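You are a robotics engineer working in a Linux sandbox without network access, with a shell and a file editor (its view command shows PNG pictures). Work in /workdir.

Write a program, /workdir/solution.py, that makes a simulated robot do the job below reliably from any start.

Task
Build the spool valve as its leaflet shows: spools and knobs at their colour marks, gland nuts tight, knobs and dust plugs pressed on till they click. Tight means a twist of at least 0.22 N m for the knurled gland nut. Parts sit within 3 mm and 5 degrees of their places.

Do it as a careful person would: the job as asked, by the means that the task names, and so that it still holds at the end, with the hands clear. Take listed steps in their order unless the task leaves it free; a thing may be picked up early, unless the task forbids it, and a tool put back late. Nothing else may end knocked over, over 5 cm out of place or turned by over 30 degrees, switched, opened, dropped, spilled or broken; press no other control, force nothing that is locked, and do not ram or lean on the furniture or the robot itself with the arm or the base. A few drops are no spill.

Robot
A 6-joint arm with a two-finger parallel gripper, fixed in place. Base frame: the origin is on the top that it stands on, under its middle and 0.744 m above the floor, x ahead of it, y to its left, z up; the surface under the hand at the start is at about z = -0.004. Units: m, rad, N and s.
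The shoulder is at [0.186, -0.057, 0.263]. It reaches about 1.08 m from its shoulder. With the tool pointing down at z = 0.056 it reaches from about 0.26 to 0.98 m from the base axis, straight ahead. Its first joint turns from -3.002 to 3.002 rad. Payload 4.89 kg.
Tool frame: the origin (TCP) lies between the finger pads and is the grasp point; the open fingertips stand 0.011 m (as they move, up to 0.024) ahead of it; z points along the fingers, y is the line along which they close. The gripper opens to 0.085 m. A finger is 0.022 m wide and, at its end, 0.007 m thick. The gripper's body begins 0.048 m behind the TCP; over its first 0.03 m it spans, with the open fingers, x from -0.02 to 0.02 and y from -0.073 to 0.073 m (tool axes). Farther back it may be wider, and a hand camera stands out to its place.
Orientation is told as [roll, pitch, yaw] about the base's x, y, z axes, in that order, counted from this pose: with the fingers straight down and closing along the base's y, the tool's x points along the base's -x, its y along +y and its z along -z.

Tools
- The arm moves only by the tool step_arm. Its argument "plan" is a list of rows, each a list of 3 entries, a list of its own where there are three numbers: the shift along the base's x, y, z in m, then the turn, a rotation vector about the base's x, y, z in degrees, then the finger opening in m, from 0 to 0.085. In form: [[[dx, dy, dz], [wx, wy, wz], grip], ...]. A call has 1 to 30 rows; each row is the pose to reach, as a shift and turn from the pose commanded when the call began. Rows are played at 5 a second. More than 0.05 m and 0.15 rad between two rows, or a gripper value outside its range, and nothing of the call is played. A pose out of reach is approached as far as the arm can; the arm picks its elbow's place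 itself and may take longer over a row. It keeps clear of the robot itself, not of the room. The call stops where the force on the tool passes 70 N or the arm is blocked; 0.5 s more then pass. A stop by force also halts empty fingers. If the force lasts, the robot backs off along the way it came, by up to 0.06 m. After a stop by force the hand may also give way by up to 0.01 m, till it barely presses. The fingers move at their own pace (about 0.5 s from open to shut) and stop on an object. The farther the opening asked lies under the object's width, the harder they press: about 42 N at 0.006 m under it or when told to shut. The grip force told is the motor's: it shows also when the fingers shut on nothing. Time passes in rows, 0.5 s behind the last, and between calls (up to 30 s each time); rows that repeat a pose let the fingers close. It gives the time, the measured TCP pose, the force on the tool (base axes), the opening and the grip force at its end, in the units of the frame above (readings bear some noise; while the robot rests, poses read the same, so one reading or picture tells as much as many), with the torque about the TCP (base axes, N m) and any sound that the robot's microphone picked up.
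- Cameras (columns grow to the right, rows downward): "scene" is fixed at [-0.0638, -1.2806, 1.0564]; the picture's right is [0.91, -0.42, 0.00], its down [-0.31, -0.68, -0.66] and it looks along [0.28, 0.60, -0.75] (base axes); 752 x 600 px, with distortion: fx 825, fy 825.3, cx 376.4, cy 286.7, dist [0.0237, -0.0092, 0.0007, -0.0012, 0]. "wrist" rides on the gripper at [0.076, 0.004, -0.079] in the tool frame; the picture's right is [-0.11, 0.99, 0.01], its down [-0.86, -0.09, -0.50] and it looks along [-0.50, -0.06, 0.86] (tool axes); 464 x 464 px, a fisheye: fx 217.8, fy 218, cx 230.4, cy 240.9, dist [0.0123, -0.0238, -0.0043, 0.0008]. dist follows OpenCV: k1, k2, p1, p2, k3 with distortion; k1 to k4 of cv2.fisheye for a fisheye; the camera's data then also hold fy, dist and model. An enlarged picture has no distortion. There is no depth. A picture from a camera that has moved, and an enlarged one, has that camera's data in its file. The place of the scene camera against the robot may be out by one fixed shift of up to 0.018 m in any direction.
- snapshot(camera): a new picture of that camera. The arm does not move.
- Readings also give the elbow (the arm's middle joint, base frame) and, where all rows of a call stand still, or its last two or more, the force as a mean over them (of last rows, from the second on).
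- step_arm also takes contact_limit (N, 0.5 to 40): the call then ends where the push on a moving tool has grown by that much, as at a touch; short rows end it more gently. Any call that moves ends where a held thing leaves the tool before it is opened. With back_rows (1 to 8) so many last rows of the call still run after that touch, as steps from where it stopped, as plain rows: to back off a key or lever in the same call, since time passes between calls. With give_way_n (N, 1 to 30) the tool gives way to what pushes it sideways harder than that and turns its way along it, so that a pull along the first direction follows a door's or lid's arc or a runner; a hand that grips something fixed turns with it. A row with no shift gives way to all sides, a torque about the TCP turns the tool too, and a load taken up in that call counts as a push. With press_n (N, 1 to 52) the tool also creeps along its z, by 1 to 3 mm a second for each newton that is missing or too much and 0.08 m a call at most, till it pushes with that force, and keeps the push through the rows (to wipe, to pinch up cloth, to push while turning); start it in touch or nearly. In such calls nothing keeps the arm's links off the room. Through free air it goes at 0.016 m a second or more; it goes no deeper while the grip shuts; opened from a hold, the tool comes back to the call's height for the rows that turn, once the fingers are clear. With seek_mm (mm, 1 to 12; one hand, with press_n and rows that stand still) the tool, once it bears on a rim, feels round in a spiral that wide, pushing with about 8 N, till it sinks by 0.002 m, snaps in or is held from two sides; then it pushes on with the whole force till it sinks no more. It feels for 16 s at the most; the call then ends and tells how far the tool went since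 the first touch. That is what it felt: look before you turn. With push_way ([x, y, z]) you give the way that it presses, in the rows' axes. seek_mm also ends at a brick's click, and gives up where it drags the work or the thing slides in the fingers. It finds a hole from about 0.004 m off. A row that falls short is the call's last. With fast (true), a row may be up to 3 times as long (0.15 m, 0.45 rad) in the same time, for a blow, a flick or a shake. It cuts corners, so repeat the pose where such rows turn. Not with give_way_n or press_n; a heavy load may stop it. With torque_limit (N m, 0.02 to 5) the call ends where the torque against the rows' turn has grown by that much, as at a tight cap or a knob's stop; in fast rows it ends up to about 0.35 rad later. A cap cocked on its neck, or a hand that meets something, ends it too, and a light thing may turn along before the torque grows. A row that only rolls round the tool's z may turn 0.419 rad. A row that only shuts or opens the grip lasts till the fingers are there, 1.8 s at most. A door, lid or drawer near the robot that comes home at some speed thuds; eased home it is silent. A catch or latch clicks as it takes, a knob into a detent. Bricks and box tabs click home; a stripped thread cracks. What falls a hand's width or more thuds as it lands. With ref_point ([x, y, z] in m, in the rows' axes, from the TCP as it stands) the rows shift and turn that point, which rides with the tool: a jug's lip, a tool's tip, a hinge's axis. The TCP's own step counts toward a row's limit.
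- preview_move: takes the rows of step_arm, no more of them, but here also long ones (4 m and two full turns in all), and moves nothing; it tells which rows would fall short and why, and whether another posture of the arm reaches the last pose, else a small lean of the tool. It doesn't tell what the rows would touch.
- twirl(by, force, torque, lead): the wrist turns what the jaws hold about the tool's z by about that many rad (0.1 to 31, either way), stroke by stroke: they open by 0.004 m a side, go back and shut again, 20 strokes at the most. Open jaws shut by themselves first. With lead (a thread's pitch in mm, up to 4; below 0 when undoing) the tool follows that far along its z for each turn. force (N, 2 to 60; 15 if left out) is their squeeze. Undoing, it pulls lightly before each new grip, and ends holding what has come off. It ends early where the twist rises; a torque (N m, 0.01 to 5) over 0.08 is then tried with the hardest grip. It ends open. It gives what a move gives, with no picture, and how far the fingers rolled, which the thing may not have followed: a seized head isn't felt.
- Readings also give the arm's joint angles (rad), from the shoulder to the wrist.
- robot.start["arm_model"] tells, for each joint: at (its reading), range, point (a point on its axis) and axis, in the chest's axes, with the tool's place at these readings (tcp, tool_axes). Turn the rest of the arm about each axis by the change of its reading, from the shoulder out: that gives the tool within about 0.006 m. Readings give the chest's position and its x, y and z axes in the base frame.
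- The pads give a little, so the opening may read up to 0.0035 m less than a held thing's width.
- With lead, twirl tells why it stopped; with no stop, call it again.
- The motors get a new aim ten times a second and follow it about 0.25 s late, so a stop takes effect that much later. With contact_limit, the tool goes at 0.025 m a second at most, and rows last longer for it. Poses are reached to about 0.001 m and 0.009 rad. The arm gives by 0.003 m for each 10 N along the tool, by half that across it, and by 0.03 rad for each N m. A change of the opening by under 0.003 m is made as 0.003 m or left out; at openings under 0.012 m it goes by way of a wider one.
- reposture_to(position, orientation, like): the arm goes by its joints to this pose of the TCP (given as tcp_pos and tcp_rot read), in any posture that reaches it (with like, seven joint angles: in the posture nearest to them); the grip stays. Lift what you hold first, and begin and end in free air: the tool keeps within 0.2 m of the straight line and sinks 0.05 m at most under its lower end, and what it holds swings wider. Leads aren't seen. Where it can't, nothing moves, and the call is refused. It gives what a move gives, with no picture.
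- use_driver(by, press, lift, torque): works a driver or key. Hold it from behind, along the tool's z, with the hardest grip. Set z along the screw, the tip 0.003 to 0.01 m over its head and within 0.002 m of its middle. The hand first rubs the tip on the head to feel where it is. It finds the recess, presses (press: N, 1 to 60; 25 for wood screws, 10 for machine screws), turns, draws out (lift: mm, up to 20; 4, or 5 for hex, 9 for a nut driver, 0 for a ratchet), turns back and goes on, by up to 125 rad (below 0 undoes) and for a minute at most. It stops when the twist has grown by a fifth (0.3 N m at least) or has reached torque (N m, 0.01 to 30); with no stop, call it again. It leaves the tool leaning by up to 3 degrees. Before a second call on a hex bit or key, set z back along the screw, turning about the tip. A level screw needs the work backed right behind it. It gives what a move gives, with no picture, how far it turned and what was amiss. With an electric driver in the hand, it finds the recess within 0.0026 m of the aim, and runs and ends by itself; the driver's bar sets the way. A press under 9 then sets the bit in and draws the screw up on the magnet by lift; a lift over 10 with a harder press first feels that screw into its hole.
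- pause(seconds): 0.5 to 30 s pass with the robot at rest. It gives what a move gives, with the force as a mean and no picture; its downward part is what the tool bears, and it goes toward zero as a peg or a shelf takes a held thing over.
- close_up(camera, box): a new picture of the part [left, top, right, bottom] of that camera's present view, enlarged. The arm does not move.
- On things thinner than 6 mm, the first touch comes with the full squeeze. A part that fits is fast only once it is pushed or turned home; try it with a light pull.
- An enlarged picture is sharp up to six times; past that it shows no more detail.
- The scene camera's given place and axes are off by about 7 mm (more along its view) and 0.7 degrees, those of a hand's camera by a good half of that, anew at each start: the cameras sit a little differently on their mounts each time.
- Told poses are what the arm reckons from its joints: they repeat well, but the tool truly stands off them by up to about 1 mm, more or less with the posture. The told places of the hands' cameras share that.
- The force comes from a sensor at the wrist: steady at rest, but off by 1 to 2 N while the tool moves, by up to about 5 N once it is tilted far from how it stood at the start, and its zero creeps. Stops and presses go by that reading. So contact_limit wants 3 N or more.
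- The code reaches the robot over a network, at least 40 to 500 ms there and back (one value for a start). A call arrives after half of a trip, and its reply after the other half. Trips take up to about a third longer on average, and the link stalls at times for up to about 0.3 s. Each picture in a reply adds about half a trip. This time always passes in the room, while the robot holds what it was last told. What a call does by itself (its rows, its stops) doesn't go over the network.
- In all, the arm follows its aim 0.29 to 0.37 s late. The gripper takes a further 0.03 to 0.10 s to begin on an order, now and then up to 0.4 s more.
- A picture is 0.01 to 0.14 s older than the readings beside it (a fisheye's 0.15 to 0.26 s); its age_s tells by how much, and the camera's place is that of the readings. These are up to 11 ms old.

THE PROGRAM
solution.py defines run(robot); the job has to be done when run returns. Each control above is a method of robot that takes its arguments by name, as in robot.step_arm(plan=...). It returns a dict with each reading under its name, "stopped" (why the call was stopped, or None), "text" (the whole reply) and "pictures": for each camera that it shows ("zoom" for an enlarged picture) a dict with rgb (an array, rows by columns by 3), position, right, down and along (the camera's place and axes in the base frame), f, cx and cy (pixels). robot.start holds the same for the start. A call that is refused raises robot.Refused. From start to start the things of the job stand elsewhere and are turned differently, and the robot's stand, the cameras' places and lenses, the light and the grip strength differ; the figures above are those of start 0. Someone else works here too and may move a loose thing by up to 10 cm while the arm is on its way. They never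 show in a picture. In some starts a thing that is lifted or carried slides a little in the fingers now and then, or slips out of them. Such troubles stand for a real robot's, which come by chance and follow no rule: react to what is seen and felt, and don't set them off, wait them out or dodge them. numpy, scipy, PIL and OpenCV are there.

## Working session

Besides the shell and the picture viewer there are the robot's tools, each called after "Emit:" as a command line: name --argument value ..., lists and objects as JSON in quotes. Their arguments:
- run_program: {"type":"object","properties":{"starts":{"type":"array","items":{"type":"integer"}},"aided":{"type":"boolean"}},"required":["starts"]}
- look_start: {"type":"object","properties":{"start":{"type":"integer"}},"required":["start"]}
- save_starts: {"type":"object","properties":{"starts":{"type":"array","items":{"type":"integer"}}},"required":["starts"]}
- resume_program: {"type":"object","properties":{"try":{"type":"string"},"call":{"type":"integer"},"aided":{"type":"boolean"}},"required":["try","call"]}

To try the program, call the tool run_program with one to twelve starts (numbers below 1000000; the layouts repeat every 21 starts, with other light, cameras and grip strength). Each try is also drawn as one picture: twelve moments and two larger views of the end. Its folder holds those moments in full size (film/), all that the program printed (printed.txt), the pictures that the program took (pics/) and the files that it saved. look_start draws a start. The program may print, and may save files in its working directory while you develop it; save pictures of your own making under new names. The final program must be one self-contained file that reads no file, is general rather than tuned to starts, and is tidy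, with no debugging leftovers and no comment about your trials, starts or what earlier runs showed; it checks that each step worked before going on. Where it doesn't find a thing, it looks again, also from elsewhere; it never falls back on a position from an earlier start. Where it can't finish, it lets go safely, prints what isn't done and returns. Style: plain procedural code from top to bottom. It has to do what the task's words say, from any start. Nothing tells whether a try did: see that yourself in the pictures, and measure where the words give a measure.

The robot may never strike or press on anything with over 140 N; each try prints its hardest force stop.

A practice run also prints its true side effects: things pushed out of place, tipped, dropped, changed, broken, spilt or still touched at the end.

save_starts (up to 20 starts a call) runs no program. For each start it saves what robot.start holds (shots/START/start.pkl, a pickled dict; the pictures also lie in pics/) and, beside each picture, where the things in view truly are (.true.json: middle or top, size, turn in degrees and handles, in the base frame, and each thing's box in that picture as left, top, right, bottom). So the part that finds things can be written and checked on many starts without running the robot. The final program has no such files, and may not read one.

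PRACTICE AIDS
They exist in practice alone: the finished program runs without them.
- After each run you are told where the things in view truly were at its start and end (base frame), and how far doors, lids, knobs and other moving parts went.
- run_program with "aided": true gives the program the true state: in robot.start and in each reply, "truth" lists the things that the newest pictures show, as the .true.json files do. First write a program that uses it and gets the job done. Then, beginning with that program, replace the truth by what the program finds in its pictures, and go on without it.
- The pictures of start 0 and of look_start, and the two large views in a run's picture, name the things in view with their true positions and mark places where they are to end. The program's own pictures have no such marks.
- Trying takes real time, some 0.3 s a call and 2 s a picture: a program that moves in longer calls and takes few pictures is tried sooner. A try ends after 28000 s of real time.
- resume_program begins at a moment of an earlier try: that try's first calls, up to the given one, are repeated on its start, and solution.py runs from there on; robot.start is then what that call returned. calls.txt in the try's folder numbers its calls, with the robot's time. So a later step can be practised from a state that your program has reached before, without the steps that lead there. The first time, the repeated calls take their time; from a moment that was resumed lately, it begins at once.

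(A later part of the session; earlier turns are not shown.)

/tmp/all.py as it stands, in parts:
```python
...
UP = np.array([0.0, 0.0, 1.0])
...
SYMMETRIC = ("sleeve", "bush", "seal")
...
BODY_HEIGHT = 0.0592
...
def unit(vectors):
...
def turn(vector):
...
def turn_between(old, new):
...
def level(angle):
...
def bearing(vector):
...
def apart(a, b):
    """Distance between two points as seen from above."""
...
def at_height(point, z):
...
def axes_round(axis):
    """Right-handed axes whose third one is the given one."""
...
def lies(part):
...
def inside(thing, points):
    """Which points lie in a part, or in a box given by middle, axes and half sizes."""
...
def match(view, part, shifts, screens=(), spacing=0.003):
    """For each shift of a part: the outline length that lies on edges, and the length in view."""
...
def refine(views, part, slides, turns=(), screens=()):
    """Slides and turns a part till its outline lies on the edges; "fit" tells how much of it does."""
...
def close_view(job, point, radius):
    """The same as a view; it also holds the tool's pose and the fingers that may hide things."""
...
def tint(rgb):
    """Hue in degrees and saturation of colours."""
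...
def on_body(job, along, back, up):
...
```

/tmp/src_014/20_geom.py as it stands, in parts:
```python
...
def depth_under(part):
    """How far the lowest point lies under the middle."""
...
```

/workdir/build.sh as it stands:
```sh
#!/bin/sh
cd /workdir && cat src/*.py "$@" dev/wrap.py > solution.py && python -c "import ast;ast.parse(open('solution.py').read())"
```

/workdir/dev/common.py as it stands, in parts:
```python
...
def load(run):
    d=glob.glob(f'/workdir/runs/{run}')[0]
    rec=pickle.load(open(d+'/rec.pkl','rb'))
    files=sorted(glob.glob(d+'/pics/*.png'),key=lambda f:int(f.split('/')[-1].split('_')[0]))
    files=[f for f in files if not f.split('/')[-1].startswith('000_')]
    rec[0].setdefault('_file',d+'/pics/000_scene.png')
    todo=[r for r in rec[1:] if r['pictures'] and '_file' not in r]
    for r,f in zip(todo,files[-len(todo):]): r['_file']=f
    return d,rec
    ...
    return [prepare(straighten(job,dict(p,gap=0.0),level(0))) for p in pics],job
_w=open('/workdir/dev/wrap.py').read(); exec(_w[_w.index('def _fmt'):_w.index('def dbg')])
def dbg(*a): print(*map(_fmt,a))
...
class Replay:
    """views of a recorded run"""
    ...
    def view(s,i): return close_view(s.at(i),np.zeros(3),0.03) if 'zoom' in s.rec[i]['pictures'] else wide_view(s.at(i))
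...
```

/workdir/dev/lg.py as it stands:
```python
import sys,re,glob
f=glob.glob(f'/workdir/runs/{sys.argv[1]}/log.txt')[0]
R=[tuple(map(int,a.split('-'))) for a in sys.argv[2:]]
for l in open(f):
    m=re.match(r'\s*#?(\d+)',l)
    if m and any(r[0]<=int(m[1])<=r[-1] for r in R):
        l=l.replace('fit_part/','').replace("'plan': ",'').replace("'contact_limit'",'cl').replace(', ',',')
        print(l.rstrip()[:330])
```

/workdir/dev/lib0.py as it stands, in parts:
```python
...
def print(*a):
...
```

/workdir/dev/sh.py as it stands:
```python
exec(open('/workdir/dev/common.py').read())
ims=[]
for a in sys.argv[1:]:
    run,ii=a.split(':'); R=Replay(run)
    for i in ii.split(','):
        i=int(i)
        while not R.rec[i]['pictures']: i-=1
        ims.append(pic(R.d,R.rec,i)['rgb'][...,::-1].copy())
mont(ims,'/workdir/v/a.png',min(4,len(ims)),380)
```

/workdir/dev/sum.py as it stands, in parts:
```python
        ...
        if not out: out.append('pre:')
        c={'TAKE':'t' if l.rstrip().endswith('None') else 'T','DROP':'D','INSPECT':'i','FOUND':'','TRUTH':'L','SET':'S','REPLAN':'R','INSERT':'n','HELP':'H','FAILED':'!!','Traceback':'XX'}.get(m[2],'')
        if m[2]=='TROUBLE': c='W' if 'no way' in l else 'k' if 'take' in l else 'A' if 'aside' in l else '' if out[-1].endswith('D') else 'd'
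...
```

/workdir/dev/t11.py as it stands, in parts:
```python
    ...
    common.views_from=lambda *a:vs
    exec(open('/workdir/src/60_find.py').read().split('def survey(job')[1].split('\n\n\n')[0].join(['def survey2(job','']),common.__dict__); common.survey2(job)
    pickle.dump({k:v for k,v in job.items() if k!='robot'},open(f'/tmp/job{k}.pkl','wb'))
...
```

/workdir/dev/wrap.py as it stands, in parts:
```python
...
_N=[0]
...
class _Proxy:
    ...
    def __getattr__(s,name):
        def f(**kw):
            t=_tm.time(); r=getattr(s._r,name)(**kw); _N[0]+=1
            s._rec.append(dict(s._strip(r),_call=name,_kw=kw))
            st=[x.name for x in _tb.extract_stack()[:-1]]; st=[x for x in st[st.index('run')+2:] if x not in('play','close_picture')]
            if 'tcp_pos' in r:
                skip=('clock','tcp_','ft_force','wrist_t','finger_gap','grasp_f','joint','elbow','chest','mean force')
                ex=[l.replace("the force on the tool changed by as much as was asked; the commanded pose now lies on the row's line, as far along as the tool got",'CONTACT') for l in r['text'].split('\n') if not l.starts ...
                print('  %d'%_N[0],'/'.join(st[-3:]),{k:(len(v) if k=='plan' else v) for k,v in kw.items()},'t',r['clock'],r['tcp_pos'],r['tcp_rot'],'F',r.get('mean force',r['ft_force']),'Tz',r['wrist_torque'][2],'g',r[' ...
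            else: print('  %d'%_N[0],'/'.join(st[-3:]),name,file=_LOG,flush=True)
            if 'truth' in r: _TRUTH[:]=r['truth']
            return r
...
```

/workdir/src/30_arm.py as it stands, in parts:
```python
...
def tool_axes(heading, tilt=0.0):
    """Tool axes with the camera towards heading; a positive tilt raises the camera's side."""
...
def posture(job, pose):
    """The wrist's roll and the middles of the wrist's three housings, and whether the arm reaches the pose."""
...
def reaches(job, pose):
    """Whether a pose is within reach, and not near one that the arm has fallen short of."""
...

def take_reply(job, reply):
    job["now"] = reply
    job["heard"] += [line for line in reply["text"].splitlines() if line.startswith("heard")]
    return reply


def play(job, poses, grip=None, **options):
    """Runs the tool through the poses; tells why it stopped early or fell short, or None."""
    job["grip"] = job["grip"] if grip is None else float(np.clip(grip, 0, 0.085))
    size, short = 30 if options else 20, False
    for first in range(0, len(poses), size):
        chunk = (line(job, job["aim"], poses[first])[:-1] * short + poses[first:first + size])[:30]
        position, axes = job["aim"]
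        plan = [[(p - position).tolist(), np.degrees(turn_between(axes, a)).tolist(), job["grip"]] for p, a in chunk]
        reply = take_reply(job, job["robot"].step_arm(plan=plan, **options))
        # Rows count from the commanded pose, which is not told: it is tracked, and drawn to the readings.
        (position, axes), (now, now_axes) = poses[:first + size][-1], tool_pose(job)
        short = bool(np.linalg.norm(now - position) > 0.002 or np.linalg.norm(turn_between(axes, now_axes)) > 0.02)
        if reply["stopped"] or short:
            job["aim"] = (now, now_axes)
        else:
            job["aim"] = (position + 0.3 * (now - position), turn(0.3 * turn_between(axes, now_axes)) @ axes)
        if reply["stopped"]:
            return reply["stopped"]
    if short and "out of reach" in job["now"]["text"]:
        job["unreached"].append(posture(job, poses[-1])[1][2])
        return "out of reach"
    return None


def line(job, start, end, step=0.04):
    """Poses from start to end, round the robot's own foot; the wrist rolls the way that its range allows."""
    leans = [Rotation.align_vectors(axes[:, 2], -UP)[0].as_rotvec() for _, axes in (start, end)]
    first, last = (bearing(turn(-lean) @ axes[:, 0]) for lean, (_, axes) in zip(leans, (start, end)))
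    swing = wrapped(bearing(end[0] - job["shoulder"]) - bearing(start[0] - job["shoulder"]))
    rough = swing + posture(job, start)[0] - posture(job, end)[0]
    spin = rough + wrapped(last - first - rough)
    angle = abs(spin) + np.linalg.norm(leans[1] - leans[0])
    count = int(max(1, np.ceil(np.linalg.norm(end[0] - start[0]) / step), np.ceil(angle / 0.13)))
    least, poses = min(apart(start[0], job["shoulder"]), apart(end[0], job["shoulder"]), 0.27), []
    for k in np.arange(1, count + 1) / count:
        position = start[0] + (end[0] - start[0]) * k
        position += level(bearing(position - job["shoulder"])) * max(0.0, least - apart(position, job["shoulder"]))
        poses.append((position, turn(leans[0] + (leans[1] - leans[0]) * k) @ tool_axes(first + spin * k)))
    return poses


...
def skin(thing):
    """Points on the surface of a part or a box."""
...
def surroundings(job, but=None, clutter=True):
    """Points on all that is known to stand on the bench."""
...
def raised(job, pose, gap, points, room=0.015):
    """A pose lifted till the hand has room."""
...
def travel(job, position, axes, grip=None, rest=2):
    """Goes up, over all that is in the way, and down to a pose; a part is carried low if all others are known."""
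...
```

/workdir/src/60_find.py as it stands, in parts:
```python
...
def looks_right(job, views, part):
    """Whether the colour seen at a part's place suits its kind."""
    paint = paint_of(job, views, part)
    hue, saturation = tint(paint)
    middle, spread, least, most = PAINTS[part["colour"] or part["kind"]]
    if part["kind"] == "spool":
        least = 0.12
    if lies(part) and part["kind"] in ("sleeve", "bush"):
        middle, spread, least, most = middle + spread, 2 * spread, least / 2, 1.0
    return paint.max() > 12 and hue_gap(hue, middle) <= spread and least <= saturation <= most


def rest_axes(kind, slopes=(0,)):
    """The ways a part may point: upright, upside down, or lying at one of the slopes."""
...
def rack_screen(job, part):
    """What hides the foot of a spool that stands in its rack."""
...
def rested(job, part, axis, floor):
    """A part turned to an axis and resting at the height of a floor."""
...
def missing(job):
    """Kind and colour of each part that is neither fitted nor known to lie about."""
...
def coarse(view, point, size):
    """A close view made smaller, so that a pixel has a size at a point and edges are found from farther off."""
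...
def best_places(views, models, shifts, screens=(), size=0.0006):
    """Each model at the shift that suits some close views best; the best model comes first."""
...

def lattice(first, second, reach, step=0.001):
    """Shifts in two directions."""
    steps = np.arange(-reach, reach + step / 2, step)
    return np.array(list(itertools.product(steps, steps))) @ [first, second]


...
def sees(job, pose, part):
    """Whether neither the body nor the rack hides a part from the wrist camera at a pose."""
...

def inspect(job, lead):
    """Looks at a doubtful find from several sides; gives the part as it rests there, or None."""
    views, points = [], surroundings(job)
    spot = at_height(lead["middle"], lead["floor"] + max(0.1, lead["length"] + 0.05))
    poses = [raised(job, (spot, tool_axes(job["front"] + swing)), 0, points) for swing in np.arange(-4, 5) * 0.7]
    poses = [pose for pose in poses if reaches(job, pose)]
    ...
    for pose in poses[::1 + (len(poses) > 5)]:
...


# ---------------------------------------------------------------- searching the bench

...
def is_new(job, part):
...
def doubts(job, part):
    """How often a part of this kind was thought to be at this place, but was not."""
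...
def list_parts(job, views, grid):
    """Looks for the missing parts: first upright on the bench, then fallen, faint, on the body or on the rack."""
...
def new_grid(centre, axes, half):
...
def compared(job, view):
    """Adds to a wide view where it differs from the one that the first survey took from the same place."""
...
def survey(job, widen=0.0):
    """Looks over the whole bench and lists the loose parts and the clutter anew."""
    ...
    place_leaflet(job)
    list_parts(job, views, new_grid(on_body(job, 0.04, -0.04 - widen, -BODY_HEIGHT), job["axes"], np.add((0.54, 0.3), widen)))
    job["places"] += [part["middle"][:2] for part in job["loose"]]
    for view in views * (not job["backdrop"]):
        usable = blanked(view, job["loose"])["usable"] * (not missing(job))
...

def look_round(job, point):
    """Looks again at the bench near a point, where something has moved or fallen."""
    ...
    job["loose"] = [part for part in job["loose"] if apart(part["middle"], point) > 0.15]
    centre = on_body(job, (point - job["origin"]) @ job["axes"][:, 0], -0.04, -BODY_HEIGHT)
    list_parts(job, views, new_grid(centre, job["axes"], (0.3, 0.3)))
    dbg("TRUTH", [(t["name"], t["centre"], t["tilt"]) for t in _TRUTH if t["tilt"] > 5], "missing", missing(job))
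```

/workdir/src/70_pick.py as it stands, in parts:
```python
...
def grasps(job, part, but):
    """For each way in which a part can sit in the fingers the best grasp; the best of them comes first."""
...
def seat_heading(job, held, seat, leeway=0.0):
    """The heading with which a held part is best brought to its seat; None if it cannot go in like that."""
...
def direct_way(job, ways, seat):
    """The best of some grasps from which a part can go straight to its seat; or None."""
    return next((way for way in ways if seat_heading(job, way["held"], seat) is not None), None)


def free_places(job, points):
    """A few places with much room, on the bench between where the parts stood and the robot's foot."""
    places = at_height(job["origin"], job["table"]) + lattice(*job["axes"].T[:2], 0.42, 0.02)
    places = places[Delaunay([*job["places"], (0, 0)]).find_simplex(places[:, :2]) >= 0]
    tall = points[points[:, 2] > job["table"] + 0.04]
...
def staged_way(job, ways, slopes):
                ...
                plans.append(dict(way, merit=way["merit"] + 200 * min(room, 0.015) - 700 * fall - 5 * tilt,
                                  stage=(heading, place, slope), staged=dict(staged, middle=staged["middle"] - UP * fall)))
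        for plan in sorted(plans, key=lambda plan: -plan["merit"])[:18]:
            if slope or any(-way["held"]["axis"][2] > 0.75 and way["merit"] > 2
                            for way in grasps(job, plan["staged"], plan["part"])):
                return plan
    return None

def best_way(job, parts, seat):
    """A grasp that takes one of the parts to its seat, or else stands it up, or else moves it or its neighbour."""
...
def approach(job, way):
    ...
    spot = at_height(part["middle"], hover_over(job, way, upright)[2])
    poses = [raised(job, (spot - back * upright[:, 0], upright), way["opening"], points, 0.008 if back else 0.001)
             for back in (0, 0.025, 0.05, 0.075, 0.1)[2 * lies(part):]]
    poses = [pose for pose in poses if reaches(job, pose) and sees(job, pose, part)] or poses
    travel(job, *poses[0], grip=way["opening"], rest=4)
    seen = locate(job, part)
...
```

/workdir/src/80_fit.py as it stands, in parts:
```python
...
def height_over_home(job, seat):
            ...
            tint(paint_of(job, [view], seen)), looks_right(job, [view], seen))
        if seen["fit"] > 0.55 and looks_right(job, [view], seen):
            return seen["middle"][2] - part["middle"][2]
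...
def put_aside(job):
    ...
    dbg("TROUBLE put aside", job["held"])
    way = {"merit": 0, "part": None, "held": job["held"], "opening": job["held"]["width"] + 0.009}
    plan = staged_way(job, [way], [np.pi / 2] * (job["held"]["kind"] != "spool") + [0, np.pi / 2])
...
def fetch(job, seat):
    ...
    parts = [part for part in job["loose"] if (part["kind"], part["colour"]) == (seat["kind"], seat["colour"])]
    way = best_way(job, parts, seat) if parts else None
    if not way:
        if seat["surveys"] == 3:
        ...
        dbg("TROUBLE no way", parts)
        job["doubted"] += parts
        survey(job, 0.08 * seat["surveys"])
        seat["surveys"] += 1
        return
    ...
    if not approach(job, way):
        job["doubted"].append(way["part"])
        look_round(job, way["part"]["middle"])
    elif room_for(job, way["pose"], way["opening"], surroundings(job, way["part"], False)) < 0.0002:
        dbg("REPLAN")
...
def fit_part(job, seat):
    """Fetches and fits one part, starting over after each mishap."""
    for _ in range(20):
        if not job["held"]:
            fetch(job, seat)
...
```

```bash
cd /workdir && head -c 3500 runs/015_start21/printed.txt; echo; grep -c . runs/015_start21/calls.txt; ls dev | tr '\n' ' '; python - <<'E'
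import pickle
for s in (21,22,28,29):
    r=pickle.load(open(f'/workdir/runs/016_start{s}/rec.pkl','rb'))[0]
    print(s,r['tcp_pos'],r['pictures']['scene']['position'],r['joint angles'])
rec=pickle.load(open('/workdir/runs/015_start21/rec.pkl','rb'))
seen=set()
for r in rec[1:]:
    k=r['text'][:12]
    if k not in seen and len(seen)<4: seen.add(k); print({a:str(b)[:500] for a,b in r.items() if a!='_kw'})
E
```

```text
630
cal0.py circ.py common.py drop.py ev.py h0.npy h0z.npy insp.py lg.py lib0.py mont.py mv.py names.py probe.py prof.py prof2.py sh.py show.py sum.py survey_main.py t1.py t10.py t11.py t12.py t13.py t2.py t20.py t21.py t22.py t23.py t24.py t25.py t26.py t27.py t28.py t29.py t3.py t30.py t31.py t32.py t33.py t34.py t35.py t36.py t37.py t38.py t39.py t4.py t40.py t5.py t6.py t7.py t8.py t9.py wrap.py 21 [0.3343, -0.42, 0.3314] [-0.0922 -1.3523  0.9786] [-1.262, 0.021, 0.0, 1.847, 1.868, 1.571, -1.262]
22 [0.2376, -0.5087, 0.3014] [ 0.0768 -1.4754  1.0043] [-1.487, 0.133, 0.0, 1.806, 1.939, 1.571, -1.487]
28 [0.6005, -0.0256, 0.3445] [ 0.4966 -0.6938  0.7823] [-0.297, 0.106, 0.0, 1.719, 1.826, 1.571, -0.297]
29 [0.4375, -0.0607, 0.3104] [ 0.873  -0.8454  0.8491] [-0.517, -0.274, 0.0, 2.155, 1.881, 1.573, -0.517]
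{'stopped': 'None', 'text': "clock: 3.0\ntcp_pos: [0.3335, -0.4184, 0.2495]\ntcp_rot: [-0.004, 0.0, -0.995]\nft_force: [0.4, 0.2, 0.0]\nmean force: [0.17, 0.0, 0.02]\nwrist_torque: [-0.02, 0.07, 0.01]\nfinger_gap: 0.0851\ngrasp_force: 0.0\njoint angles: [-1.262, 0.098, 0.0, 1.993, 2.091, 1.574, -0.267]\nelbow: [0.079, -0.037, 0.6859]\njoints allow a turn about the tool's z of: [3.316, -2.793]\nchest position: [-0.0001, 0.0001, 0.2629]\nchest axes: [[1.0, 0.0, 0.0], [0.0, 1.0, 0.0], [0.0, 0.0, 1.0]]", 'clock': '3.0', 'tcp_pos': '[0.3335, -0.4184, 0.2495]', 'tcp_rot': '[-0.004, 0.0, -0.995]', 'ft_force': '[0.4, 0.2, 0.0]', 'mean force': '[0.17, 0.0, 0.02]', 'wrist_torque': '[-0.02, 0.07, 0.01]', 'finger_gap': '0.0851', 'grasp_force': '0.0', 'joint angles': '[-1.262, 0.098, 0.0, 1.993, 2.091, 1.574, -0.267]', 'elbow': '[0.079, -0.037, 0.6859]', "joints allow a turn about the tool's z of": '[3.316, -2.793]', 'chest position': '[-0.0001, 0.0001, 0.2629]', 'chest axes': '[[1.0, 0.0, 0.0], [0.0, 1.0, 0.0], [0.0, 0.0, 1.0]]', 'truth': "[{'name': 'steel sleeve', 'centre': [0.302, -0.198, 0.021], 'size': [0.024, 0.024, 0.05], 'yaw': -122.0, 'tilt': 0, 'foot_top_z': [-0.004, 0.046]}, {'name': 'brass guide bush', 'centre': [0.365, -0.27, 0.001], 'size': [0.024, 0.024, 0.011], 'yaw': 87.0, 'tilt': 0, 'foot_top_z': [-0.004, 0.007]}, {'name': 'seal ring', 'centre': [0.494, -0.476, 0.0], 'size': [0.024, 0.024, 0.009], 'yaw': 166.0, 'tilt': 0, 'foot_top_z': [-0.004, 0.005]}, {'name': 'red-banded spool', 'centre': [0.458, -0.284, 0.052]", 'pictures': '{}', '_call': 'step_arm'}
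{'stopped': 'None', 'text': 'every row is in reach', 'every row is in reach': '', 'truth': "[{'name': 'steel sleeve', 'centre': [0.302, -0.198, 0.021], 'size': [0.024, 0.024, 0.05], 'yaw': -122.0, 'tilt': 0, 'foot_top_z': [-0.004, 0.046]}, {'name': 'brass guide bush', 'centre': [0.365, -0.27, 0.001], 'size': [0.024, 0.024, 0.011], 'yaw': 87.0, 'tilt': 0, 'foot_top_z': [-0.004, 0.007]}, {'name': 'seal ring', 'centre': [0.494, -0.476, 0.0], 'size': [0.024, 0.024, 0.009], 'yaw': 166.0, 'tilt': 0, 'foot_top_z': [-0.004, 0.005]}, {'name': 'red-banded spool', 'centre': [0.458, -0.284, 0.052]", 'pictures': '{}', '_call': 'preview_move'}
{'stopped': 'None', 'text': "would fall short: row 4, 5, 6 (row 4: the arm would meet the robot's body; short by 0.038 m and 0.017 rad; no clear posture reaches the last pose from here; it does with the tool turned by [-0.175, 0.192, 0.0] rad about the base axes)", 'would fall short': "row 4, 5, 6 (row 4: the arm would meet the robot's body; short by 0.038 m and 0.017 rad; no clear posture reaches the last pose from here; it does with the tool turned by [-0.175, 0.192, 0.0] rad about the base axes)", 'truth': "[{'name': 'steel sleeve', 'centre': [0.302, -0.198, 0.021], 'size': [0.024, 0.024, 0.05], 'yaw': -122.0, 'tilt': 0, 'foot_top_z': [-0.004, 0.046]}, {'name': 'brass guide bush', 'centre': [0.365, -0.27, 0.001], 'size': [0.024, 0.024, 0.011], 'yaw': 87.0, 'tilt': 0, 'foot_top_z': [-0.004, 0.007]}, {'name': 'seal ring', 'centre': [0.494, -0.476, 0.0], 'size': [0.024, 0.024, 0.009], 'yaw': 166.0, 'tilt': 0, 'foot_top_z': [-0.004, 0.005]}, {'name': 'red-banded spool', 'centre': [0.458, -0.284, 0.052]", 'pictures': '{}', '_call': 'preview_move'}
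```

```bash
cd /workdir && timeout 60 python dev/lg.py 016_start22 1429-1477 | cut -c1-330 | grep -v snapshot | head -12; timeout 100 python dev/sh.py 016_start22:1256,1442,1446,1304
```

```text
  1429 survey/wide_views/travel {14} t 3479.5 [0.1939,-0.2124,0.2079] [0.002,0.002,0.033] F [-1.71,2.21,-0.95] Tz -0.03 g 0.0 28.5
  1431 survey/wide_views/travel {9} t 3482.4 [0.1964,-0.2924,0.1833] [0.002,0.002,0.033] F [-0.72,1.81,-0.61] Tz -0.02 g 0.0 28.3
  1433 survey/wide_views/travel {9} t 3485.3 [0.1987,-0.3728,0.1828] [0.002,0.002,0.033] F [-1.2,2.31,-1.03] Tz -0.03 g 0.0 27.7
  1435 survey/wide_views/travel {9} t 3488.2 [0.2016,-0.453,0.1831] [0.002,0.002,0.033] F [-1.16,1.8,-0.74] Tz -0.02 g 0.0 28.1
  1437 survey/wide_views/travel {9} t 3491.0 [0.204,-0.5328,0.183] [0.002,0.002,0.033] F [-0.79,1.99,-0.22] Tz -0.02 g 0.0 28.1
  1439 survey/wide_views/travel {9} t 3493.9 [0.2069,-0.6124,0.183] [0.002,0.002,0.033] F [-0.9,1.55,-0.47] Tz -0.03 g 0.0 28.3
  1441 survey/wide_views/travel {9} t 3496.8 [0.21,-0.693,0.183] [0.002,0.002,0.033] F [-0.96,2.08,-0.65] Tz -0.02 g 0.0 28.4
  1443 survey/wide_views/travel {9} t 3499.7 [0.2125,-0.7728,0.1828] [-0.003,-0.003,0.033] F [-0.65,2.0,-0.11] Tz -0.03 g 0.0 28.1
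  1445 survey/wide_views/travel {9} t 3502.6 [0.2148,-0.8526,0.1834] [-0.003,-0.003,0.033] F [-1.27,2.07,0.21] Tz -0.05 g 0.0 27.7
  1447 survey/wide_views/travel {10} t 3505.7 [0.2095,-0.8799,0.1831] [-0.004,-0.003,0.435] F [-0.49,2.75,0.04] Tz -0.04 g 0.0 27.7
  1449 survey/wide_views/travel {7} t 3508.2 [0.2068,-0.8803,0.1829] [-0.004,-0.003,0.435] F [-0.81,1.67,-1.0] Tz -0.03 g 0.0 28.1
  1451 survey/wide_views/travel {7} t 3510.7 [0.204,-0.8809,0.1832] [0.002,0.004,0.435] F [-0.9,2.57,-1.05] Tz -0.03 g 0.0 27.7
```

View /workdir/v/a.png

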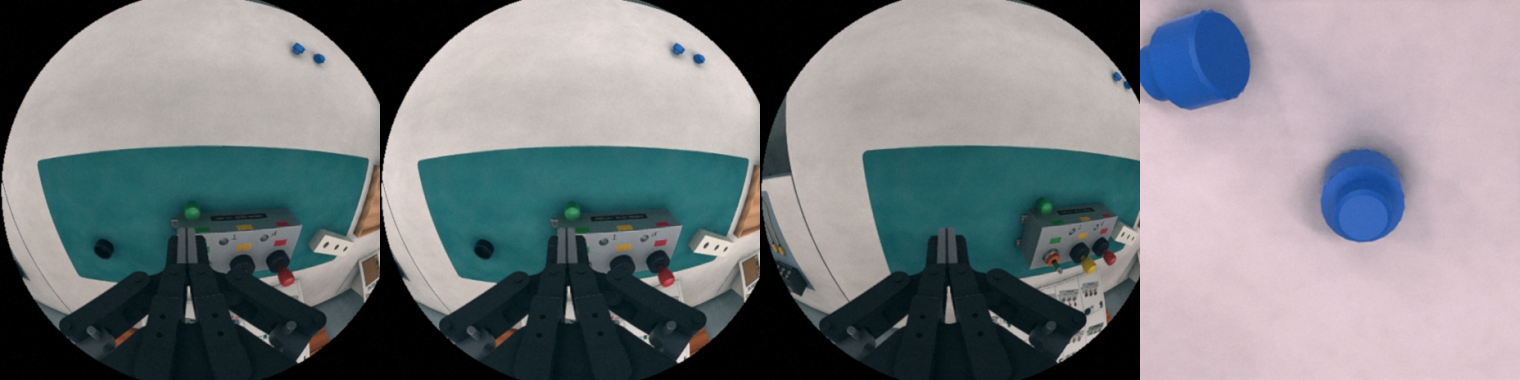

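```bash
cd /workdir && cat > dev/t41.py <<'E'
exec(open('/workdir/dev/common.py').read())
_TRUTH=[]
def inspect(job,lead): dbg('  lead',lead); return None
R=Replay('016_start22'); job,k=pickle.load(open(R.d+'/state_1387.pkl','rb')); job['backdrop']=[]
print(missing(job),len(job['doubted']),[(p['kind'],p['middle']) for p in job['fitted'] if p['kind']=='plug'])
E
timeout 300 python dev/t41.py | cut -c1-300; grep -n "FAILED" runs/016_start22/log.txt | cut -c1-100; cat /tmp/bash_jobs.1000/94b1f8cbcd0b/rc
```

```text
[('plug', None)] 27 [('plug', array([5., 5., 0.]))]
1152:#895 FAILED the nut at green was not found
1729:#1386 FAILED the plug in port P was not found
1896:#1544 FAILED the plug in port T was not foundcat: /tmp/bash_jobs.1000/94b1f8cbcd0b/rc: No such file or directory
```

```bash
cd /workdir && cat >> dev/t41.py <<'E'
idx=[i for i in range(1429,1478) if 'wrist' in R.rec[i]['pictures']]
wide_views=lambda job,poses:[compared(job,dict(R.view(i),tool=None)) for i in idx]
_c=candidates
def candidates(*a):
    r=_c(*a); dbg('cand',sorted(r,key=lambda p:-p['score'])[:3]); return r
job['backdrop']=[dict(eye=np.zeros(3))]
survey(job,0.08); dbg(job['loose'])
E
timeout 560 python dev/t41.py | cut -c1-300; grep -n "^#14[0-9][0-9]" runs/016_start22/log.txt | cut -c1-200
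```

```text
[('plug', None)] 27 [('plug', array([5., 5., 0.]))]
cand [<plug  [-0.0062, -0.4752, 0.0076] ax[0.0, 0.0, 1.0] score=1>, <plug  [-0.0086, -0.5233, 0.0076] ax[0.0, 0.0, 1.0] score=0.9328>, <knob green [0.2709, -0.6841, 0.0115] ax[0.0, 0.0, 1.0] score=0.8538>]
FOUND <knob green [0.2709, -0.6841, 0.0115] ax[0.0, 0.0, 1.0] score=0.8538>
cand [<plug  [-0.0082, -0.4753, 0.0076] ax[-0.0, -0.0, -1.0] score=1.118>, <plug  [-0.0086, -0.5233, 0.0076] ax[-0.0, -0.0, -1.0] score=0.9603>]
cand []
cand []
  lead <plug  [-0.0082, -0.4753, 0.0076] ax[-0.0, -0.0, -1.0] score=1.018>
  lead <plug  [-0.0086, -0.5233, 0.0076] ax[-0.0, -0.0, -1.0] score=0.8603>
[<knob green [0.2709, -0.6841, 0.0115] ax[0.0, 0.0, 1.0] score=0.8538>]
1774:#1428 FOUND <knob green [0.271, -0.6841, 0.0115] ax[0.0, 0.0, 1.0] score=0.8931>
1775:#1428 TROUBLE no way []
1825:#1477 FOUND <knob green [0.2709, -0.6841, 0.0115] ax[0.0, 0.0, 1.0] score=0.8538>
1826:#1477 TROUBLE no way []
```

```bash
cd /workdir && cat > dev/t42.py <<'E'
import pickle,numpy as np
D=sorted(pickle.load(open('/tmp/insp_res0.pkl','rb'))+pickle.load(open('/tmp/insp_res1.pkl','rb')),key=lambda o:(o['run'],o['i']))
print(len(D),np.mean([o['t'] for o in D]))
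rows=[]
for o in D:
    a=max((r[0] for r in o['res']),key=lambda p:p['fit']+p['s12']-p['inb'])
    b=max((r[1] for r in o['res']),key=lambda p:p['fit']+p['s12']-p['inb'])
    t=o['truth']
    err='%.0fmm %d/%d'%(np.linalg.norm(np.array(t['centre'])-b['middle'])*1000,np.degrees(np.arccos(b['axis'][2])),t['tilt']) if t else '-'
    rows.append((b['fit']+b['s12'],'%s:%d %s a %.2f %.2f b %.2f %.2f in%.2f dz%.0f %s %s'%(o['run'][2:].replace('_start',''),o['i'],o['lead']['kind'],a['fit'],a['s12'],b['fit'],b['s12'],b['inb'],b['dz']*1000,'T' if b['ok'] else 'F',err),bool(t)))
for s,l,t in sorted(rows,reverse=True):
    if 0.68<s<1.32 or (t and s<=0.68): print('%.2f'%s,l.replace(' 0.',' .').replace('in0.00 ',''))
print(sum(s>=1.32 for s,_,_ in rows), [l for s,l,t in rows if s>=1.32 and ' F ' in l])
E
python dev/t42.py | cut -c1-300
```

```text
101 12.022265266663958
1.31 429:87 spool a .85 .46 b .85 .46 dz6 T 1mm 0/0
1.27 629:96 spool a .87 .40 b .87 .40 dz6 T 1mm 0/0
1.27 428:791 spool a .77 .51 b .77 .50 dz-2 F -
1.27 628:301 spool a .72 .42 b .83 .44 dz1 T 0mm 0/0
1.25 429:896 sleeve a .71 .54 b .74 .51 dz-4 F -
1.25 421:168 sleeve a .76 .41 b .79 .46 in0.67 dz-2 T -
1.22 428:775 spool a .81 .40 b .81 .41 dz1 F -
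1.21 428:783 spool a .74 .47 b .75 .46 dz-10 F -
1.21 621:659 spool a .79 .44 b .76 .44 dz0 T 1mm 91/90
1.20 428:191 sleeve a .56 .49 b .65 .56 dz-0 T 1mm 90/90
1.17 429:332 sleeve a .75 .51 b .71 .46 in0.65 dz5 T -
1.17 621:223 sleeve a .64 .54 b .63 .55 in0.79 dz-1 T -
1.14 429:826 sleeve a .66 .37 b .74 .40 in0.61 dz-4 T -
1.06 428:552 spool a .66 .35 b .68 .38 dz2 F -
1.04 428:672 spool a .59 .35 b .64 .40 dz-3 F -
1.01 421:150 sleeve a .58 .45 b .58 .42 in0.55 dz-4 T -
0.99 429:157 sleeve a .58 .38 b .59 .40 in0.57 dz2 T -
0.99 429:131 sleeve a .54 .39 b .58 .40 dz-2 T 2mm 90/90
0.96 629:143 sleeve a .65 .41 b .55 .41 in0.46 dz-9 T -
0.94 428:265 sleeve a .46 .51 b .46 .48 in0.18 dz-1 T 4mm 1/0
0.94 622:865 nut a .37 .46 b .44 .50 dz6 T -
0.92 429:817 spool a .45 .25 b .57 .35 dz-7 F -
0.90 629:806 nut a .49 .40 b .49 .41 in0.57 dz-3 T -
0.90 421:142 sleeve a .50 .43 b .51 .39 in0.56 dz-0 T -
0.89 422:253 sleeve a .53 .36 b .51 .38 in0.57 dz-2 T -
0.88 429:1182 spool a .54 .33 b .54 .34 dz-2 F -
0.85 629:1329 nut a .47 .36 b .49 .36 in0.54 dz2 T -
0.83 629:875 nut a .34 .34 b .42 .42 dz-1 T -
0.83 629:1052 nut a .38 .47 b .34 .49 dz4 T -
0.82 629:716 nut a .39 .38 b .42 .40 dz-1 T -
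0.76 429:1133 spool a .54 .22 b .53 .22 dz3 F -
0.74 428:690 sleeve a .38 .27 b .49 .26 in0.12 dz-1 T -
0.73 428:619 spool a .47 .25 b .49 .24 dz5 F -
0.73 428:516 spool a .43 .27 b .46 .27 dz-3 F -
0.70 429:727 sleeve a .39 .29 b .39 .31 in0.01 dz-1 T -
0.69 429:123 sleeve a .36 .29 b .38 .31 dz3 T -
0.69 422:328 sleeve a .35 .29 b .39 .30 dz1 T -
0.68 629:1526 nut a .31 .32 b .35 .33 dz-2 T -
0.68 429:551 sleeve a .38 .26 b .39 .29 in0.09 dz-4 T -
0.68 429:149 sleeve a .34 .24 b .40 .28 in0.04 dz-3 T -
0.60 428:681 spool a .38 .19 b .41 .20 dz-3 F 20mm 34/0
47 ['429:1052 spool a 0.92 0.51 b 0.91 0.50 in0.00 dz6 F -', '429:1192 spool a 0.86 0.50 b 0.86 0.50 in0.00 dz6 F -']
```

```bash
cd /workdir && python - <<'E' | cut -c1-600
import re,glob,collections,numpy as np
S=collections.defaultdict(list); L=collections.defaultdict(list)
for f in glob.glob('runs/01[3-6]*/log.txt'):
    for l in open(f):
        m=re.match(r'#(\d+) SEATED (\w+) .*? (\[.*?\]) (\S+) (\S+) .* (\w+)$',l)
        if m: S[m[2]].append((round(float(m[4])+float(m[5]),2),round(float(m[4]),2),eval(m[3])[2],m[6][0]))
        m=re.match(r'#(\d+) LOCATE <(\w+).*fit=(\S+) score=(\S+)>',l)
        if m: L[m[2]].append((round(float(m[3])+float(m[4]),2),round(float(m[3]),2)))
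for k,v in S.items(): print('S',k,len(v),*[x for x in sorted(v) if 0.6<x[0]<1.25])
for k,v in L.items(): print('L',k,len(v),*[x for x in sorted(v) if 0.5<x[0]<1.25])
E
```

```text
S sleeve 93 (0.73, 0.56, 3.62, 'F') (0.78, 0.52, 3.63, 'T') (1.17, 0.71, 11.22, 'F') (1.18, 0.7, 11.82, 'F') (1.18, 0.78, 3.41, 'F') (1.18, 0.79, 3.5, 'F') (1.23, 0.76, 11.42, 'F') (1.24, 0.76, 11.56, 'F')
S spool 36
S plug 18
S bush 29
S seal 33 (0.98, 0.63, -1.38, 'F') (0.99, 0.64, -1.19, 'F') (1.07, 0.64, -1.45, 'F') (1.11, 0.7, -1.59, 'F')
S nut 40
S knob 38
L sleeve 110 (1.03, 0.5) (1.08, 0.6) (1.1, 0.61)
L spool 36
L plug 63 (0.95, 0.55) (0.95, 0.57) (0.97, 0.55)
L bush 32
L seal 39
L nut 34
L knob 37 (0.75, 0.35) (0.8, 0.4) (0.83, 0.43) (0.99, 0.44) (1.18, 0.63)
```

```bash
cd /workdir && cp -r src /tmp/src_016 && python - <<'E'
import re
def sub(f,a,b,n=1):
    s=open(f).read(); assert s.count(a)>=1,(f,a); open(f,'w').write(s.replace(a,b) if n==0 else s.replace(a,b,n))
A='src/30_arm.py'; F='src/60_find.py'; P='src/70_pick.py'; T='src/80_fit.py'; L='src/40_look.py'
# 1 polar line
sub(A,'''    count = int(max(1, np.ceil(np.linalg.norm(end[0] - start[0]) / step), np.ceil(angle / 0.13)))
    least, poses = min(apart(start[0], job["shoulder"]), apart(end[0], job["shoulder"]), 0.27), []
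    for k in np.arange(1, count + 1) / count:
        position = start[0] + (end[0] - start[0]) * k
        position += level(bearing(position - job["shoulder"])) * max(0.0, least - apart(position, job["shoulder"]))
''','''    spans = [apart(point, job["shoulder"]) for point in np.linspace(start[0], end[0], 21)]
    arc = swing * (min(spans) < min(spans[0], spans[-1], 0.27) - 0.005)
    way = turn(-arc * UP) @ (end[0] - job["shoulder"]) - (start[0] - job["shoulder"])
    count, poses = int(np.ceil(max(1, (np.linalg.norm(way) + abs(arc) * max(spans)) / step, angle / 0.13))), []
    for k in np.arange(1, count + 1) / count:
        position = job["shoulder"] + turn(k * arc * UP) @ (start[0] - job["shoulder"] + k * way)
''')
# 2 reach
sub(A,'''def take_reply(job, reply):''','''def within_reach(job, poses, most):
    """The poses, each drawn towards the middle of the arm's range till it is reached; or else left out."""
    for position, axes in poses:
        inward = unit(at_height(job["shoulder"] - position, 0)) * np.sign(apart(position, job["shoulder"]) - 0.5)
        drawn_in = ((position + shift * inward, axes) for shift in np.arange(0, most, 0.02))
        yield from itertools.islice((pose for pose in drawn_in if reaches(job, pose)), 1)


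def rows_for(job, poses):
    position, axes = job["aim"]
    return [[(p - position).tolist(), np.degrees(turn_between(axes, a)).tolist(), job["grip"]] for p, a in poses]


def gets_to(job, first, *others):
    """Asks the robot whether it gets down to a pose and on to others; a pose that it does not reach is noted."""
    stops = [job["aim"], (first[0] + 0.12 * UP, first[1]), first, *others]
    legs = [line(job, start, end, 0.1) for start, end in zip(stops, stops[1:])]
    poses = [pose for leg in legs for pose in leg[::-1 - len(leg) // 9][::-1]]
    if "would fall short" in job["robot"].preview_move(plan=rows_for(job, poses))["text"]:
        job["unreached"].append(posture(job, stops[-1])[1][2])
        return False
    return True


def take_reply(job, reply):''')
sub(A,'''        position, axes = job["aim"]
        plan = [[(p - position).tolist(), np.degrees(turn_between(axes, a)).tolist(), job["grip"]] for p, a in chunk]
        reply = take_reply(job, job["robot"].step_arm(plan=plan, **options))
''','''        reply = take_reply(job, job["robot"].step_arm(plan=rows_for(job, chunk), **options))
''')
# inspect
s=open(F).read(); a=s.index('def inspect(job, lead):'); b=s.index('# ---------------------------------------------------------------- searching')
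s=s[:a]+'''def rest_of(job, views, lead):
    """How a part rests near the place of a lead, as some close views show it best."""
    others = [thing for thing in job["loose"] + job["fitted"] if apart(thing["middle"], lead["middle"]) < 0.05]
    screens = job["boxes"][:1] + (rack_screen(job, lead) or job["rack"])
    models = [rested(job, lead, axis, lead["floor"]) for axis in rest_axes(lead["kind"], np.arange(-3, 4) * 0.3)]
    models = best_places(views, models, lattice(*np.eye(3)[:2], 0.018, 0.0012), screens, 0.0012)
    rough, fits = [coarse(view, lead["middle"], 0.0012) for view in views], []
    for part in models[:8] + [model for model in models if not 0.1 < abs(model["axis"][2]) < 0.9][:6]:
        for pictures in (rough, views):
            part = refine(pictures, part, np.eye(3), axes_round(part["axis"]).T[:2], screens + others)
        fits.append(dict(part, fit=part["fit"] * (inside(job["boxes"][0], skin(part)).mean() < 0.3)))
    return max(best_places(views, fits, np.zeros((1, 3)), screens + others, 0.0012), key=likeness)


def inspect(job, lead):
    """Looks at a doubtful find from several sides; gives the part as it rests there, or None."""
    views, points = [], surroundings(job)
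    spot = at_height(lead["middle"], lead["floor"] + max(0.1, lead["length"] + 0.05))
    poses = within_reach(job, [(spot, tool_axes(job["front"] + swing)) for swing in np.arange(-4, 5) * 0.7], 0.13)
    poses = [raised(job, pose, 0, points) for pose in poses]
    poses = sorted([pose for pose in poses if sees(job, pose, lead)] or poses, key=lambda pose: posture(job, pose)[0])
    for pose in poses[::1 + (len(poses) > 5)]:
        travel(job, *pose, grip=0, rest=4)
        views.append(close_view(job, lead["middle"], lead["length"] / 2 + 0.035))
    if not views:
        return None
    part = rest_of(job, views, lead)
    dbg("INSPECT", lead, "->", part, looks_right(job, views, part), len(views), [])
    if not lies(part):
        part["axis"] = UP * (1 if part["kind"] in SYMMETRIC else np.sign(part["axis"][2]))
    return dict(part, inspected=part["fit"]) if likeness(part) > 0.48 and looks_right(job, views, part) else None


'''+s[b:]
open(F,'w').write(s)
sub(F,'''def lattice(first''','''def likeness(part):
    """How well a placed part matches the pictures, by its fine and its coarse edges."""
    return min(part["fit"], (part["fit"] + part["score"]) / 2)


def lattice(first''')
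sub(F,'''    hue, saturation = tint(paint)
''','''    hue, saturation = tint(paint + 12 * (part["kind"] == "nut"))
''')
sub(F,'return paint.max() > 12 and','return paint.max() > (2 if part["kind"] == "nut" else 12) and')
sub(F,'''    job["places"] += [part["middle"][:2] for part in job["loose"]]
''','''    job["places"] = job["places"] or [part["middle"][:2] for part in job["loose"] + job["necks"]]
''')
sub(F,'new_grid(on_body(job, 0.04, -0.04 - widen, -BODY_HEIGHT), job["axes"], np.add((0.54, 0.3), widen))','new_grid(on_body(job, 0.04, -0.05 - widen, -BODY_HEIGHT), job["axes"], np.add((0.54, 0.32), widen))')
sub(F,'''job["axes"][:, 0], -0.04, -BODY_HEIGHT)
    list_parts(job, views, new_grid(centre, job["axes"], (0.3, 0.3)))''','''job["axes"][:, 0], -0.05, -BODY_HEIGHT)
    list_parts(job, views, new_grid(centre, job["axes"], (0.3, 0.32)))''')
s=open(F).read()
s+='''

def look_again(job, part):
    """Looks for a part that does not rest as it was thought to: closely at its place, then round about."""
    job["loose"] = [other for other in job["loose"] if other is not part]
    seen = inspect(job, part) if doubts(job, part) < 2 else None
    job["doubted"].append(part)
    if seen and is_new(job, seen):
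        job["loose"].append(seen)
    else:
        look_round(job, part["middle"])
'''
open(F,'w').write(s)
sub(T,'''        job["doubted"].append(way["part"])
        look_round(job, way["part"]["middle"])
    elif room_for''','''        look_again(job, way["part"])
    elif room_for''')
sub(T,'''    way = best_way(job, parts, seat) if parts else None
''','''    way, known = None, -1
    while parts and not way and known < len(job["unreached"]):
        known, way = len(job["unreached"]), best_way(job, parts, seat)
''')
sub(T,'if seen["fit"] > 0.55 and looks_right','if likeness(seen) > 0.52 and looks_right')
sub(P,'''    return next((way for way in ways if seat_heading(job, way["held"], seat) is not None), None)
''','''    ways = (way for way in ways if seat_heading(job, way["held"], seat) is not None)
    return next((way for way in ways if gets_to(job, way["pose"])), None)
''')
sub(P,'''    places = at_height(job["origin"], job["table"]) + lattice(*job["axes"].T[:2], 0.42, 0.02)
''','''    places = on_body(job, 0.04, -0.07, -BODY_HEIGHT) + lattice(2 * job["axes"][:, 0], job["axes"][:, 1], 0.2, 0.01)
''')
sub(P,'''            if slope or any(-way["held"]["axis"][2] > 0.75 and way["merit"] > 2
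                            for way in grasps(job, plan["staged"], plan["part"])):
                return plan
''','''            if not reaches(job, plan["goal"]) or not gets_to(job, plan["pose"]) or not gets_to(job, plan["pose"], plan["goal"]):
                continue
            if slope or any(-way["held"]["axis"][2] > 0.75 and way["merit"] > 2 and gets_to(job, way["pose"])
                            for way in grasps(job, plan["staged"], plan["part"])):
                return plan
''')
sub(P,'''                                  stage=(heading, place, slope), staged''','''                                  goal=pose, stage=(heading, place, slope), staged''')
sub(T,'''"part": None, "held": job["held"],''','''"part": None, "pose": job["aim"], "held": job["held"],''')
sub(P,'''    poses = [raised(job, (spot - back * upright[:, 0], upright), way["opening"], points, 0.008 if back else 0.001)
             for back in (0, 0.025, 0.05, 0.075, 0.1)[2 * lies(part):]]
    poses = [pose for pose in poses if reaches(job, pose) and sees(job, pose, part)] or poses
''','''    poses = [(spot - back * upright[:, 0], upright) for back in (0, 0.025, 0.05, 0.075, 0.1)[2 * lies(part):]]
    poses = [raised(job, pose, way["opening"], points, 0.008 if apart(pose[0], spot) else 0.001)
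             for pose in [*within_reach(job, poses, 0.01), *within_reach(job, poses, 0.15), poses[0]]]
    poses = [pose for pose in poses if sees(job, pose, part)] or poses
''')
E
cat src/*.py > /tmp/all.py; python dev/names.py /tmp/all.py | cut -c1-200 | tail -20
```

```text
unused local spot in inspect
undefined dbg in try_leads
undefined dbg in look_round
undefined _TRUTH in look_round
unused local upright in best_way
unused local points in approach
unused local spot in approach
undefined dbg in take
undefined dbg in check_hold
undefined dbg in set_down
undefined dbg in height_over_home
undefined dbg in insert
undefined dbg in bring_home
undefined dbg in note_loss
undefined dbg in put_aside
undefined dbg in fetch
undefined _JOB in run
undefined dbg in run
unused globals {'run'}
long lines [634, 832, 1020, 1129, 1133, 1265, 1322, 1324, 1341, 1400, 1413, 1435, 1474, 1497, 1498, 1630, 1663]
```

```bash
cd /workdir && cat > dev/ed.py <<'E'
A='src/30_arm.py'; F='src/60_find.py'; P='src/70_pick.py'; T='src/80_fit.py'; L='src/40_look.py'; B='src/50_body.py'; G='src/20_geom.py'; H='src/10_head.py'; R='src/90_run.py'
def sub(f,a,b,n=1):
    s=open(f).read(); assert s.count(a)>=1,(f,a); open(f,'w').write(s.replace(a,b) if n==0 else s.replace(a,b,n))
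E
python - <<'E'
exec(open('dev/ed.py').read())
sub(A,'''    stops = [job["aim"], (first[0] + 0.12 * UP, first[1]), first, *others]
''','''    stops = [job["aim"], (first[0] + 0.12 * UP, first[1]), first, *others]
    if not reaches(job, stops[-1]):
        return False
''')
sub(A,'''        job["unreached"].append(posture(job, stops[-1])[1][2])
''','''        dbg("UNREACHED", stops[-1][0], len(others))
        job["unreached"].append(posture(job, stops[-1])[1][2])
''')
sub(P,'if not reaches(job, plan["goal"]) or not gets_to(job, plan["pose"]) or not','if not gets_to(job, plan["pose"]) or not')
sub(T,'''        job["doubted"] += parts
''','''        job["doubted"] += parts
        job["unreached"] = []
''')
sub(T,'''    for _ in range(20):
        if not job["held"]:''','''    job["unreached"] = []
    for _ in range(20):
        if not job["held"]:''')
sub('dev/sum.py',"'Traceback':'XX'","'Traceback':'XX','UNREACHED':'x'")
sub('dev/wrap.py',"else: print('  %d'%_N[0],'/'.join(st[-3:]),name,file","else: print('  %d'%_N[0],'/'.join(st[-3:]),name,r['text'][:150] if name=='preview_move' else '',file")
sub('dev/common.py',"if r['pictures'] and '_file'","if r.setdefault('pictures',{}) and '_file'")
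E
cat > dev/t43.py <<'E'
exec(open('/workdir/dev/common.py').read())
R=Replay('016_start21'); job,k=pickle.load(open(glob.glob(R.d+'/state_86.pkl')[0],'rb')); job['backdrop']=[]
class Rb:
    def preview_move(s,plan): print('preview',len(plan),np.round(plan[-1][0],3)); return {'text':'ok'}
job['robot']=Rb()
t=time.time(); w=best_way(job,[p for p in job['loose'] if p['kind']=='sleeve'],job['seats'][0]); print(w['merit'],time.time()-t)
p=[p for p in job['loose'] if p['kind']=='nut'][0]; p['axis']=-UP
t=time.time(); w=best_way(job,[p],job['seats'][12]); print(w['merit'],w['stage'],time.time()-t)
a=(job['shoulder']+[0.3,0.1,-0.1],tool_axes(3)); b=(job['shoulder']+[-0.1,-0.3,-0.1],tool_axes(1.5))
L=np.array([p for p,_ in line(job,a,b)]); print(len(L),np.linalg.norm(np.diff(L,axis=0),axis=1).max(),L[-1]-b[0],min(apart(p,job['shoulder']) for p in L))
D=pickle.load(open('/tmp/insp.pkl','rb'))
for o in D:
    if o['run']=='016_start21' and o['i'] in (120,223,779,845):
        lead=o['lead']; lead['floor']=lead['middle'][2]-depth_under(lead); job['loose']=[]
        p=rest_of(job,[R.view(j) for j in o['idx']],lead); dbg(p,likeness(p))
E
timeout 500 python dev/t43.py | cut -c1-200 | tail -20; ./build.sh dev/drop.py
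```

```text
preview 9 [ 0.106  0.19  -0.042]
preview 10 [ 0.021  0.058 -0.042]
preview 10 [ 0.002  0.    -0.042]
9.66 0.9462394714355469
preview 10 [ 0.187 -0.474 -0.075]
preview 17 [-0.02  -0.153 -0.068]
preview 11 [-0.005 -0.179 -0.07 ]
4.596578855786196 (np.float64(2.0943951023931953), array([ 0.1833, -0.5539, -0.004 ]), 0) 1.5192780494689941
18 0.038876716311449344 [-0. -0.  0.] 0.3162277660168379
<sleeve  [0.3531, -0.2185, 0.0083] ax[-0.932, 0.361, -0.001] fit=0.8349 score=0.7427> 0.7888
<sleeve  [0.3355, -0.4414, 0.0206] ax[-0.015, -0.001, 1.0] fit=0 score=0.5473> 0
<seal  [0.3444, -0.4623, 0.0604] ax[0.0, -0.001, 1.0] fit=0.9653 score=0.6176> 0.7914
<seal  [0.3733, -0.4406, 0.0616] ax[-0.114, 0.526, 0.843] fit=0.6165 score=0.3593> 0.4879
```

```bash
cd /workdir && cat > dev/t44.py <<'E'
exec(open('/workdir/dev/common.py').read())
D=pickle.load(open('/tmp/insp_res0.pkl','rb'))+pickle.load(open('/tmp/insp_res1.pkl','rb'))
for o in D:
    if o['run']=='016_start21' and o['i']==845:
        dbg(o['lead'])
        for a,b in o['res']: dbg(a,b['fit'])
print([(o['run'],o['i']) for o in D if max(r[0]['fit'] for r in o['res'])>0.07+max(r[1]['fit'] for r in o['res']) and o['truth']])
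E
timeout 500 python dev/t44.py | cut -c1-200 | tail -20; grep "^#845 INSP" runs/016_start21/log.txt | cut -c1-300
```

```text
<seal  [0.372, -0.4416, 0.0602] ax[0.0, 0.0, 1.0] >
<seal  [0.3735, -0.441, 0.0602] ax[0.001, -0.001, 1.0] fit=0.9665 score=0.4364> 0.9657
<seal  [0.3733, -0.4405, 0.0661] ax[-0.016, 0.613, 0.79] fit=0.393 score=0.2142> 0.5997
<seal  [0.3723, -0.4417, 0.0659] ax[-0.611, 0.165, 0.774] fit=0.409 score=0.2096> 0.5816
<seal  [0.3733, -0.4406, 0.0663] ax[-0.165, 0.605, 0.779] fit=0.3993 score=0.2093> 0.6128
<seal  [0.3724, -0.4405, 0.0656] ax[-0.651, -0.009, 0.759] fit=0.4097 score=0.2079> 0.6109
<seal  [0.3723, -0.4404, 0.0657] ax[-0.604, -0.164, 0.78] fit=0.4083 score=0.204> 0.5535
<seal  [0.3723, -0.4405, 0.0657] ax[0.129, 0.592, 0.796] fit=0.4325 score=0.2032> 0.5206
<seal  [0.3721, -0.4403, 0.0655] ax[-0.522, -0.289, 0.802] fit=0.429 score=0.2024> 0.5614
<seal  [0.3735, -0.441, 0.0602] ax[0.001, -0.001, 1.0] fit=0.9665 score=0.4364> 0.9657
<seal  [0.3719, -0.4333, 0.0686] ax[-0.257, 0.966, -0.004] fit=0.3897 score=0.1112> 0.3994
<seal  [0.3658, -0.4415, 0.0681] ax[1.0, -0.015, -0.017] fit=0.3528 score=0.1111> 0.3351
<seal  [0.3732, -0.4428, 0.0682] ax[0.491, 0.871, -0.006] fit=0.3462 score=0.1032> 0.3699
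<seal  [0.373, -0.4429, 0.0685] ax[0.274, 0.962, -0.012] fit=0.3169 score=0.1024> 0.341
<seal  [0.3731, -0.4405, 0.0677] ax[-0.012, 1.0, 0.006] fit=0.3414 score=0.1015> 0.3875
[]
#845 INSPECT <seal  [0.372, -0.4416, 0.0602] ax[0.0, 0.0, 1.0] score=1.119> -> <seal  [0.3735, -0.441, 0.0602] ax[0.001, -0.001, 1.0] fit=0.9657 score=0.4373> True 4 [0.9657, 0.361, 0.3541, 0.3331, 0.3554, 0.3399, 0.3856, 0.3491, 0.9657, 0.3535, 0.3886, 0.3432, 0.321, 0.3409]
```

```bash
cd /workdir && python - <<'E'
exec(open('dev/ed.py').read())
sub(F,'skin(part)).mean() < 0.3)','skin(part)).mean() < 0.4)')
E
timeout 500 python dev/t43.py | cut -c1-200 | tail -3; ./build.sh dev/drop.py
```

```text
<sleeve  [0.3216, -0.449, 0.0154] ax[0.29, 0.915, 0.28] fit=0.2678 score=0.1848> 0.2263
<seal  [0.3444, -0.4623, 0.0604] ax[0.0, -0.001, 1.0] fit=0.9653 score=0.6176> 0.7914
<seal  [0.3735, -0.441, 0.0602] ax[0.001, -0.001, 1.0] fit=0.9657 score=0.4508> 0.7082
```

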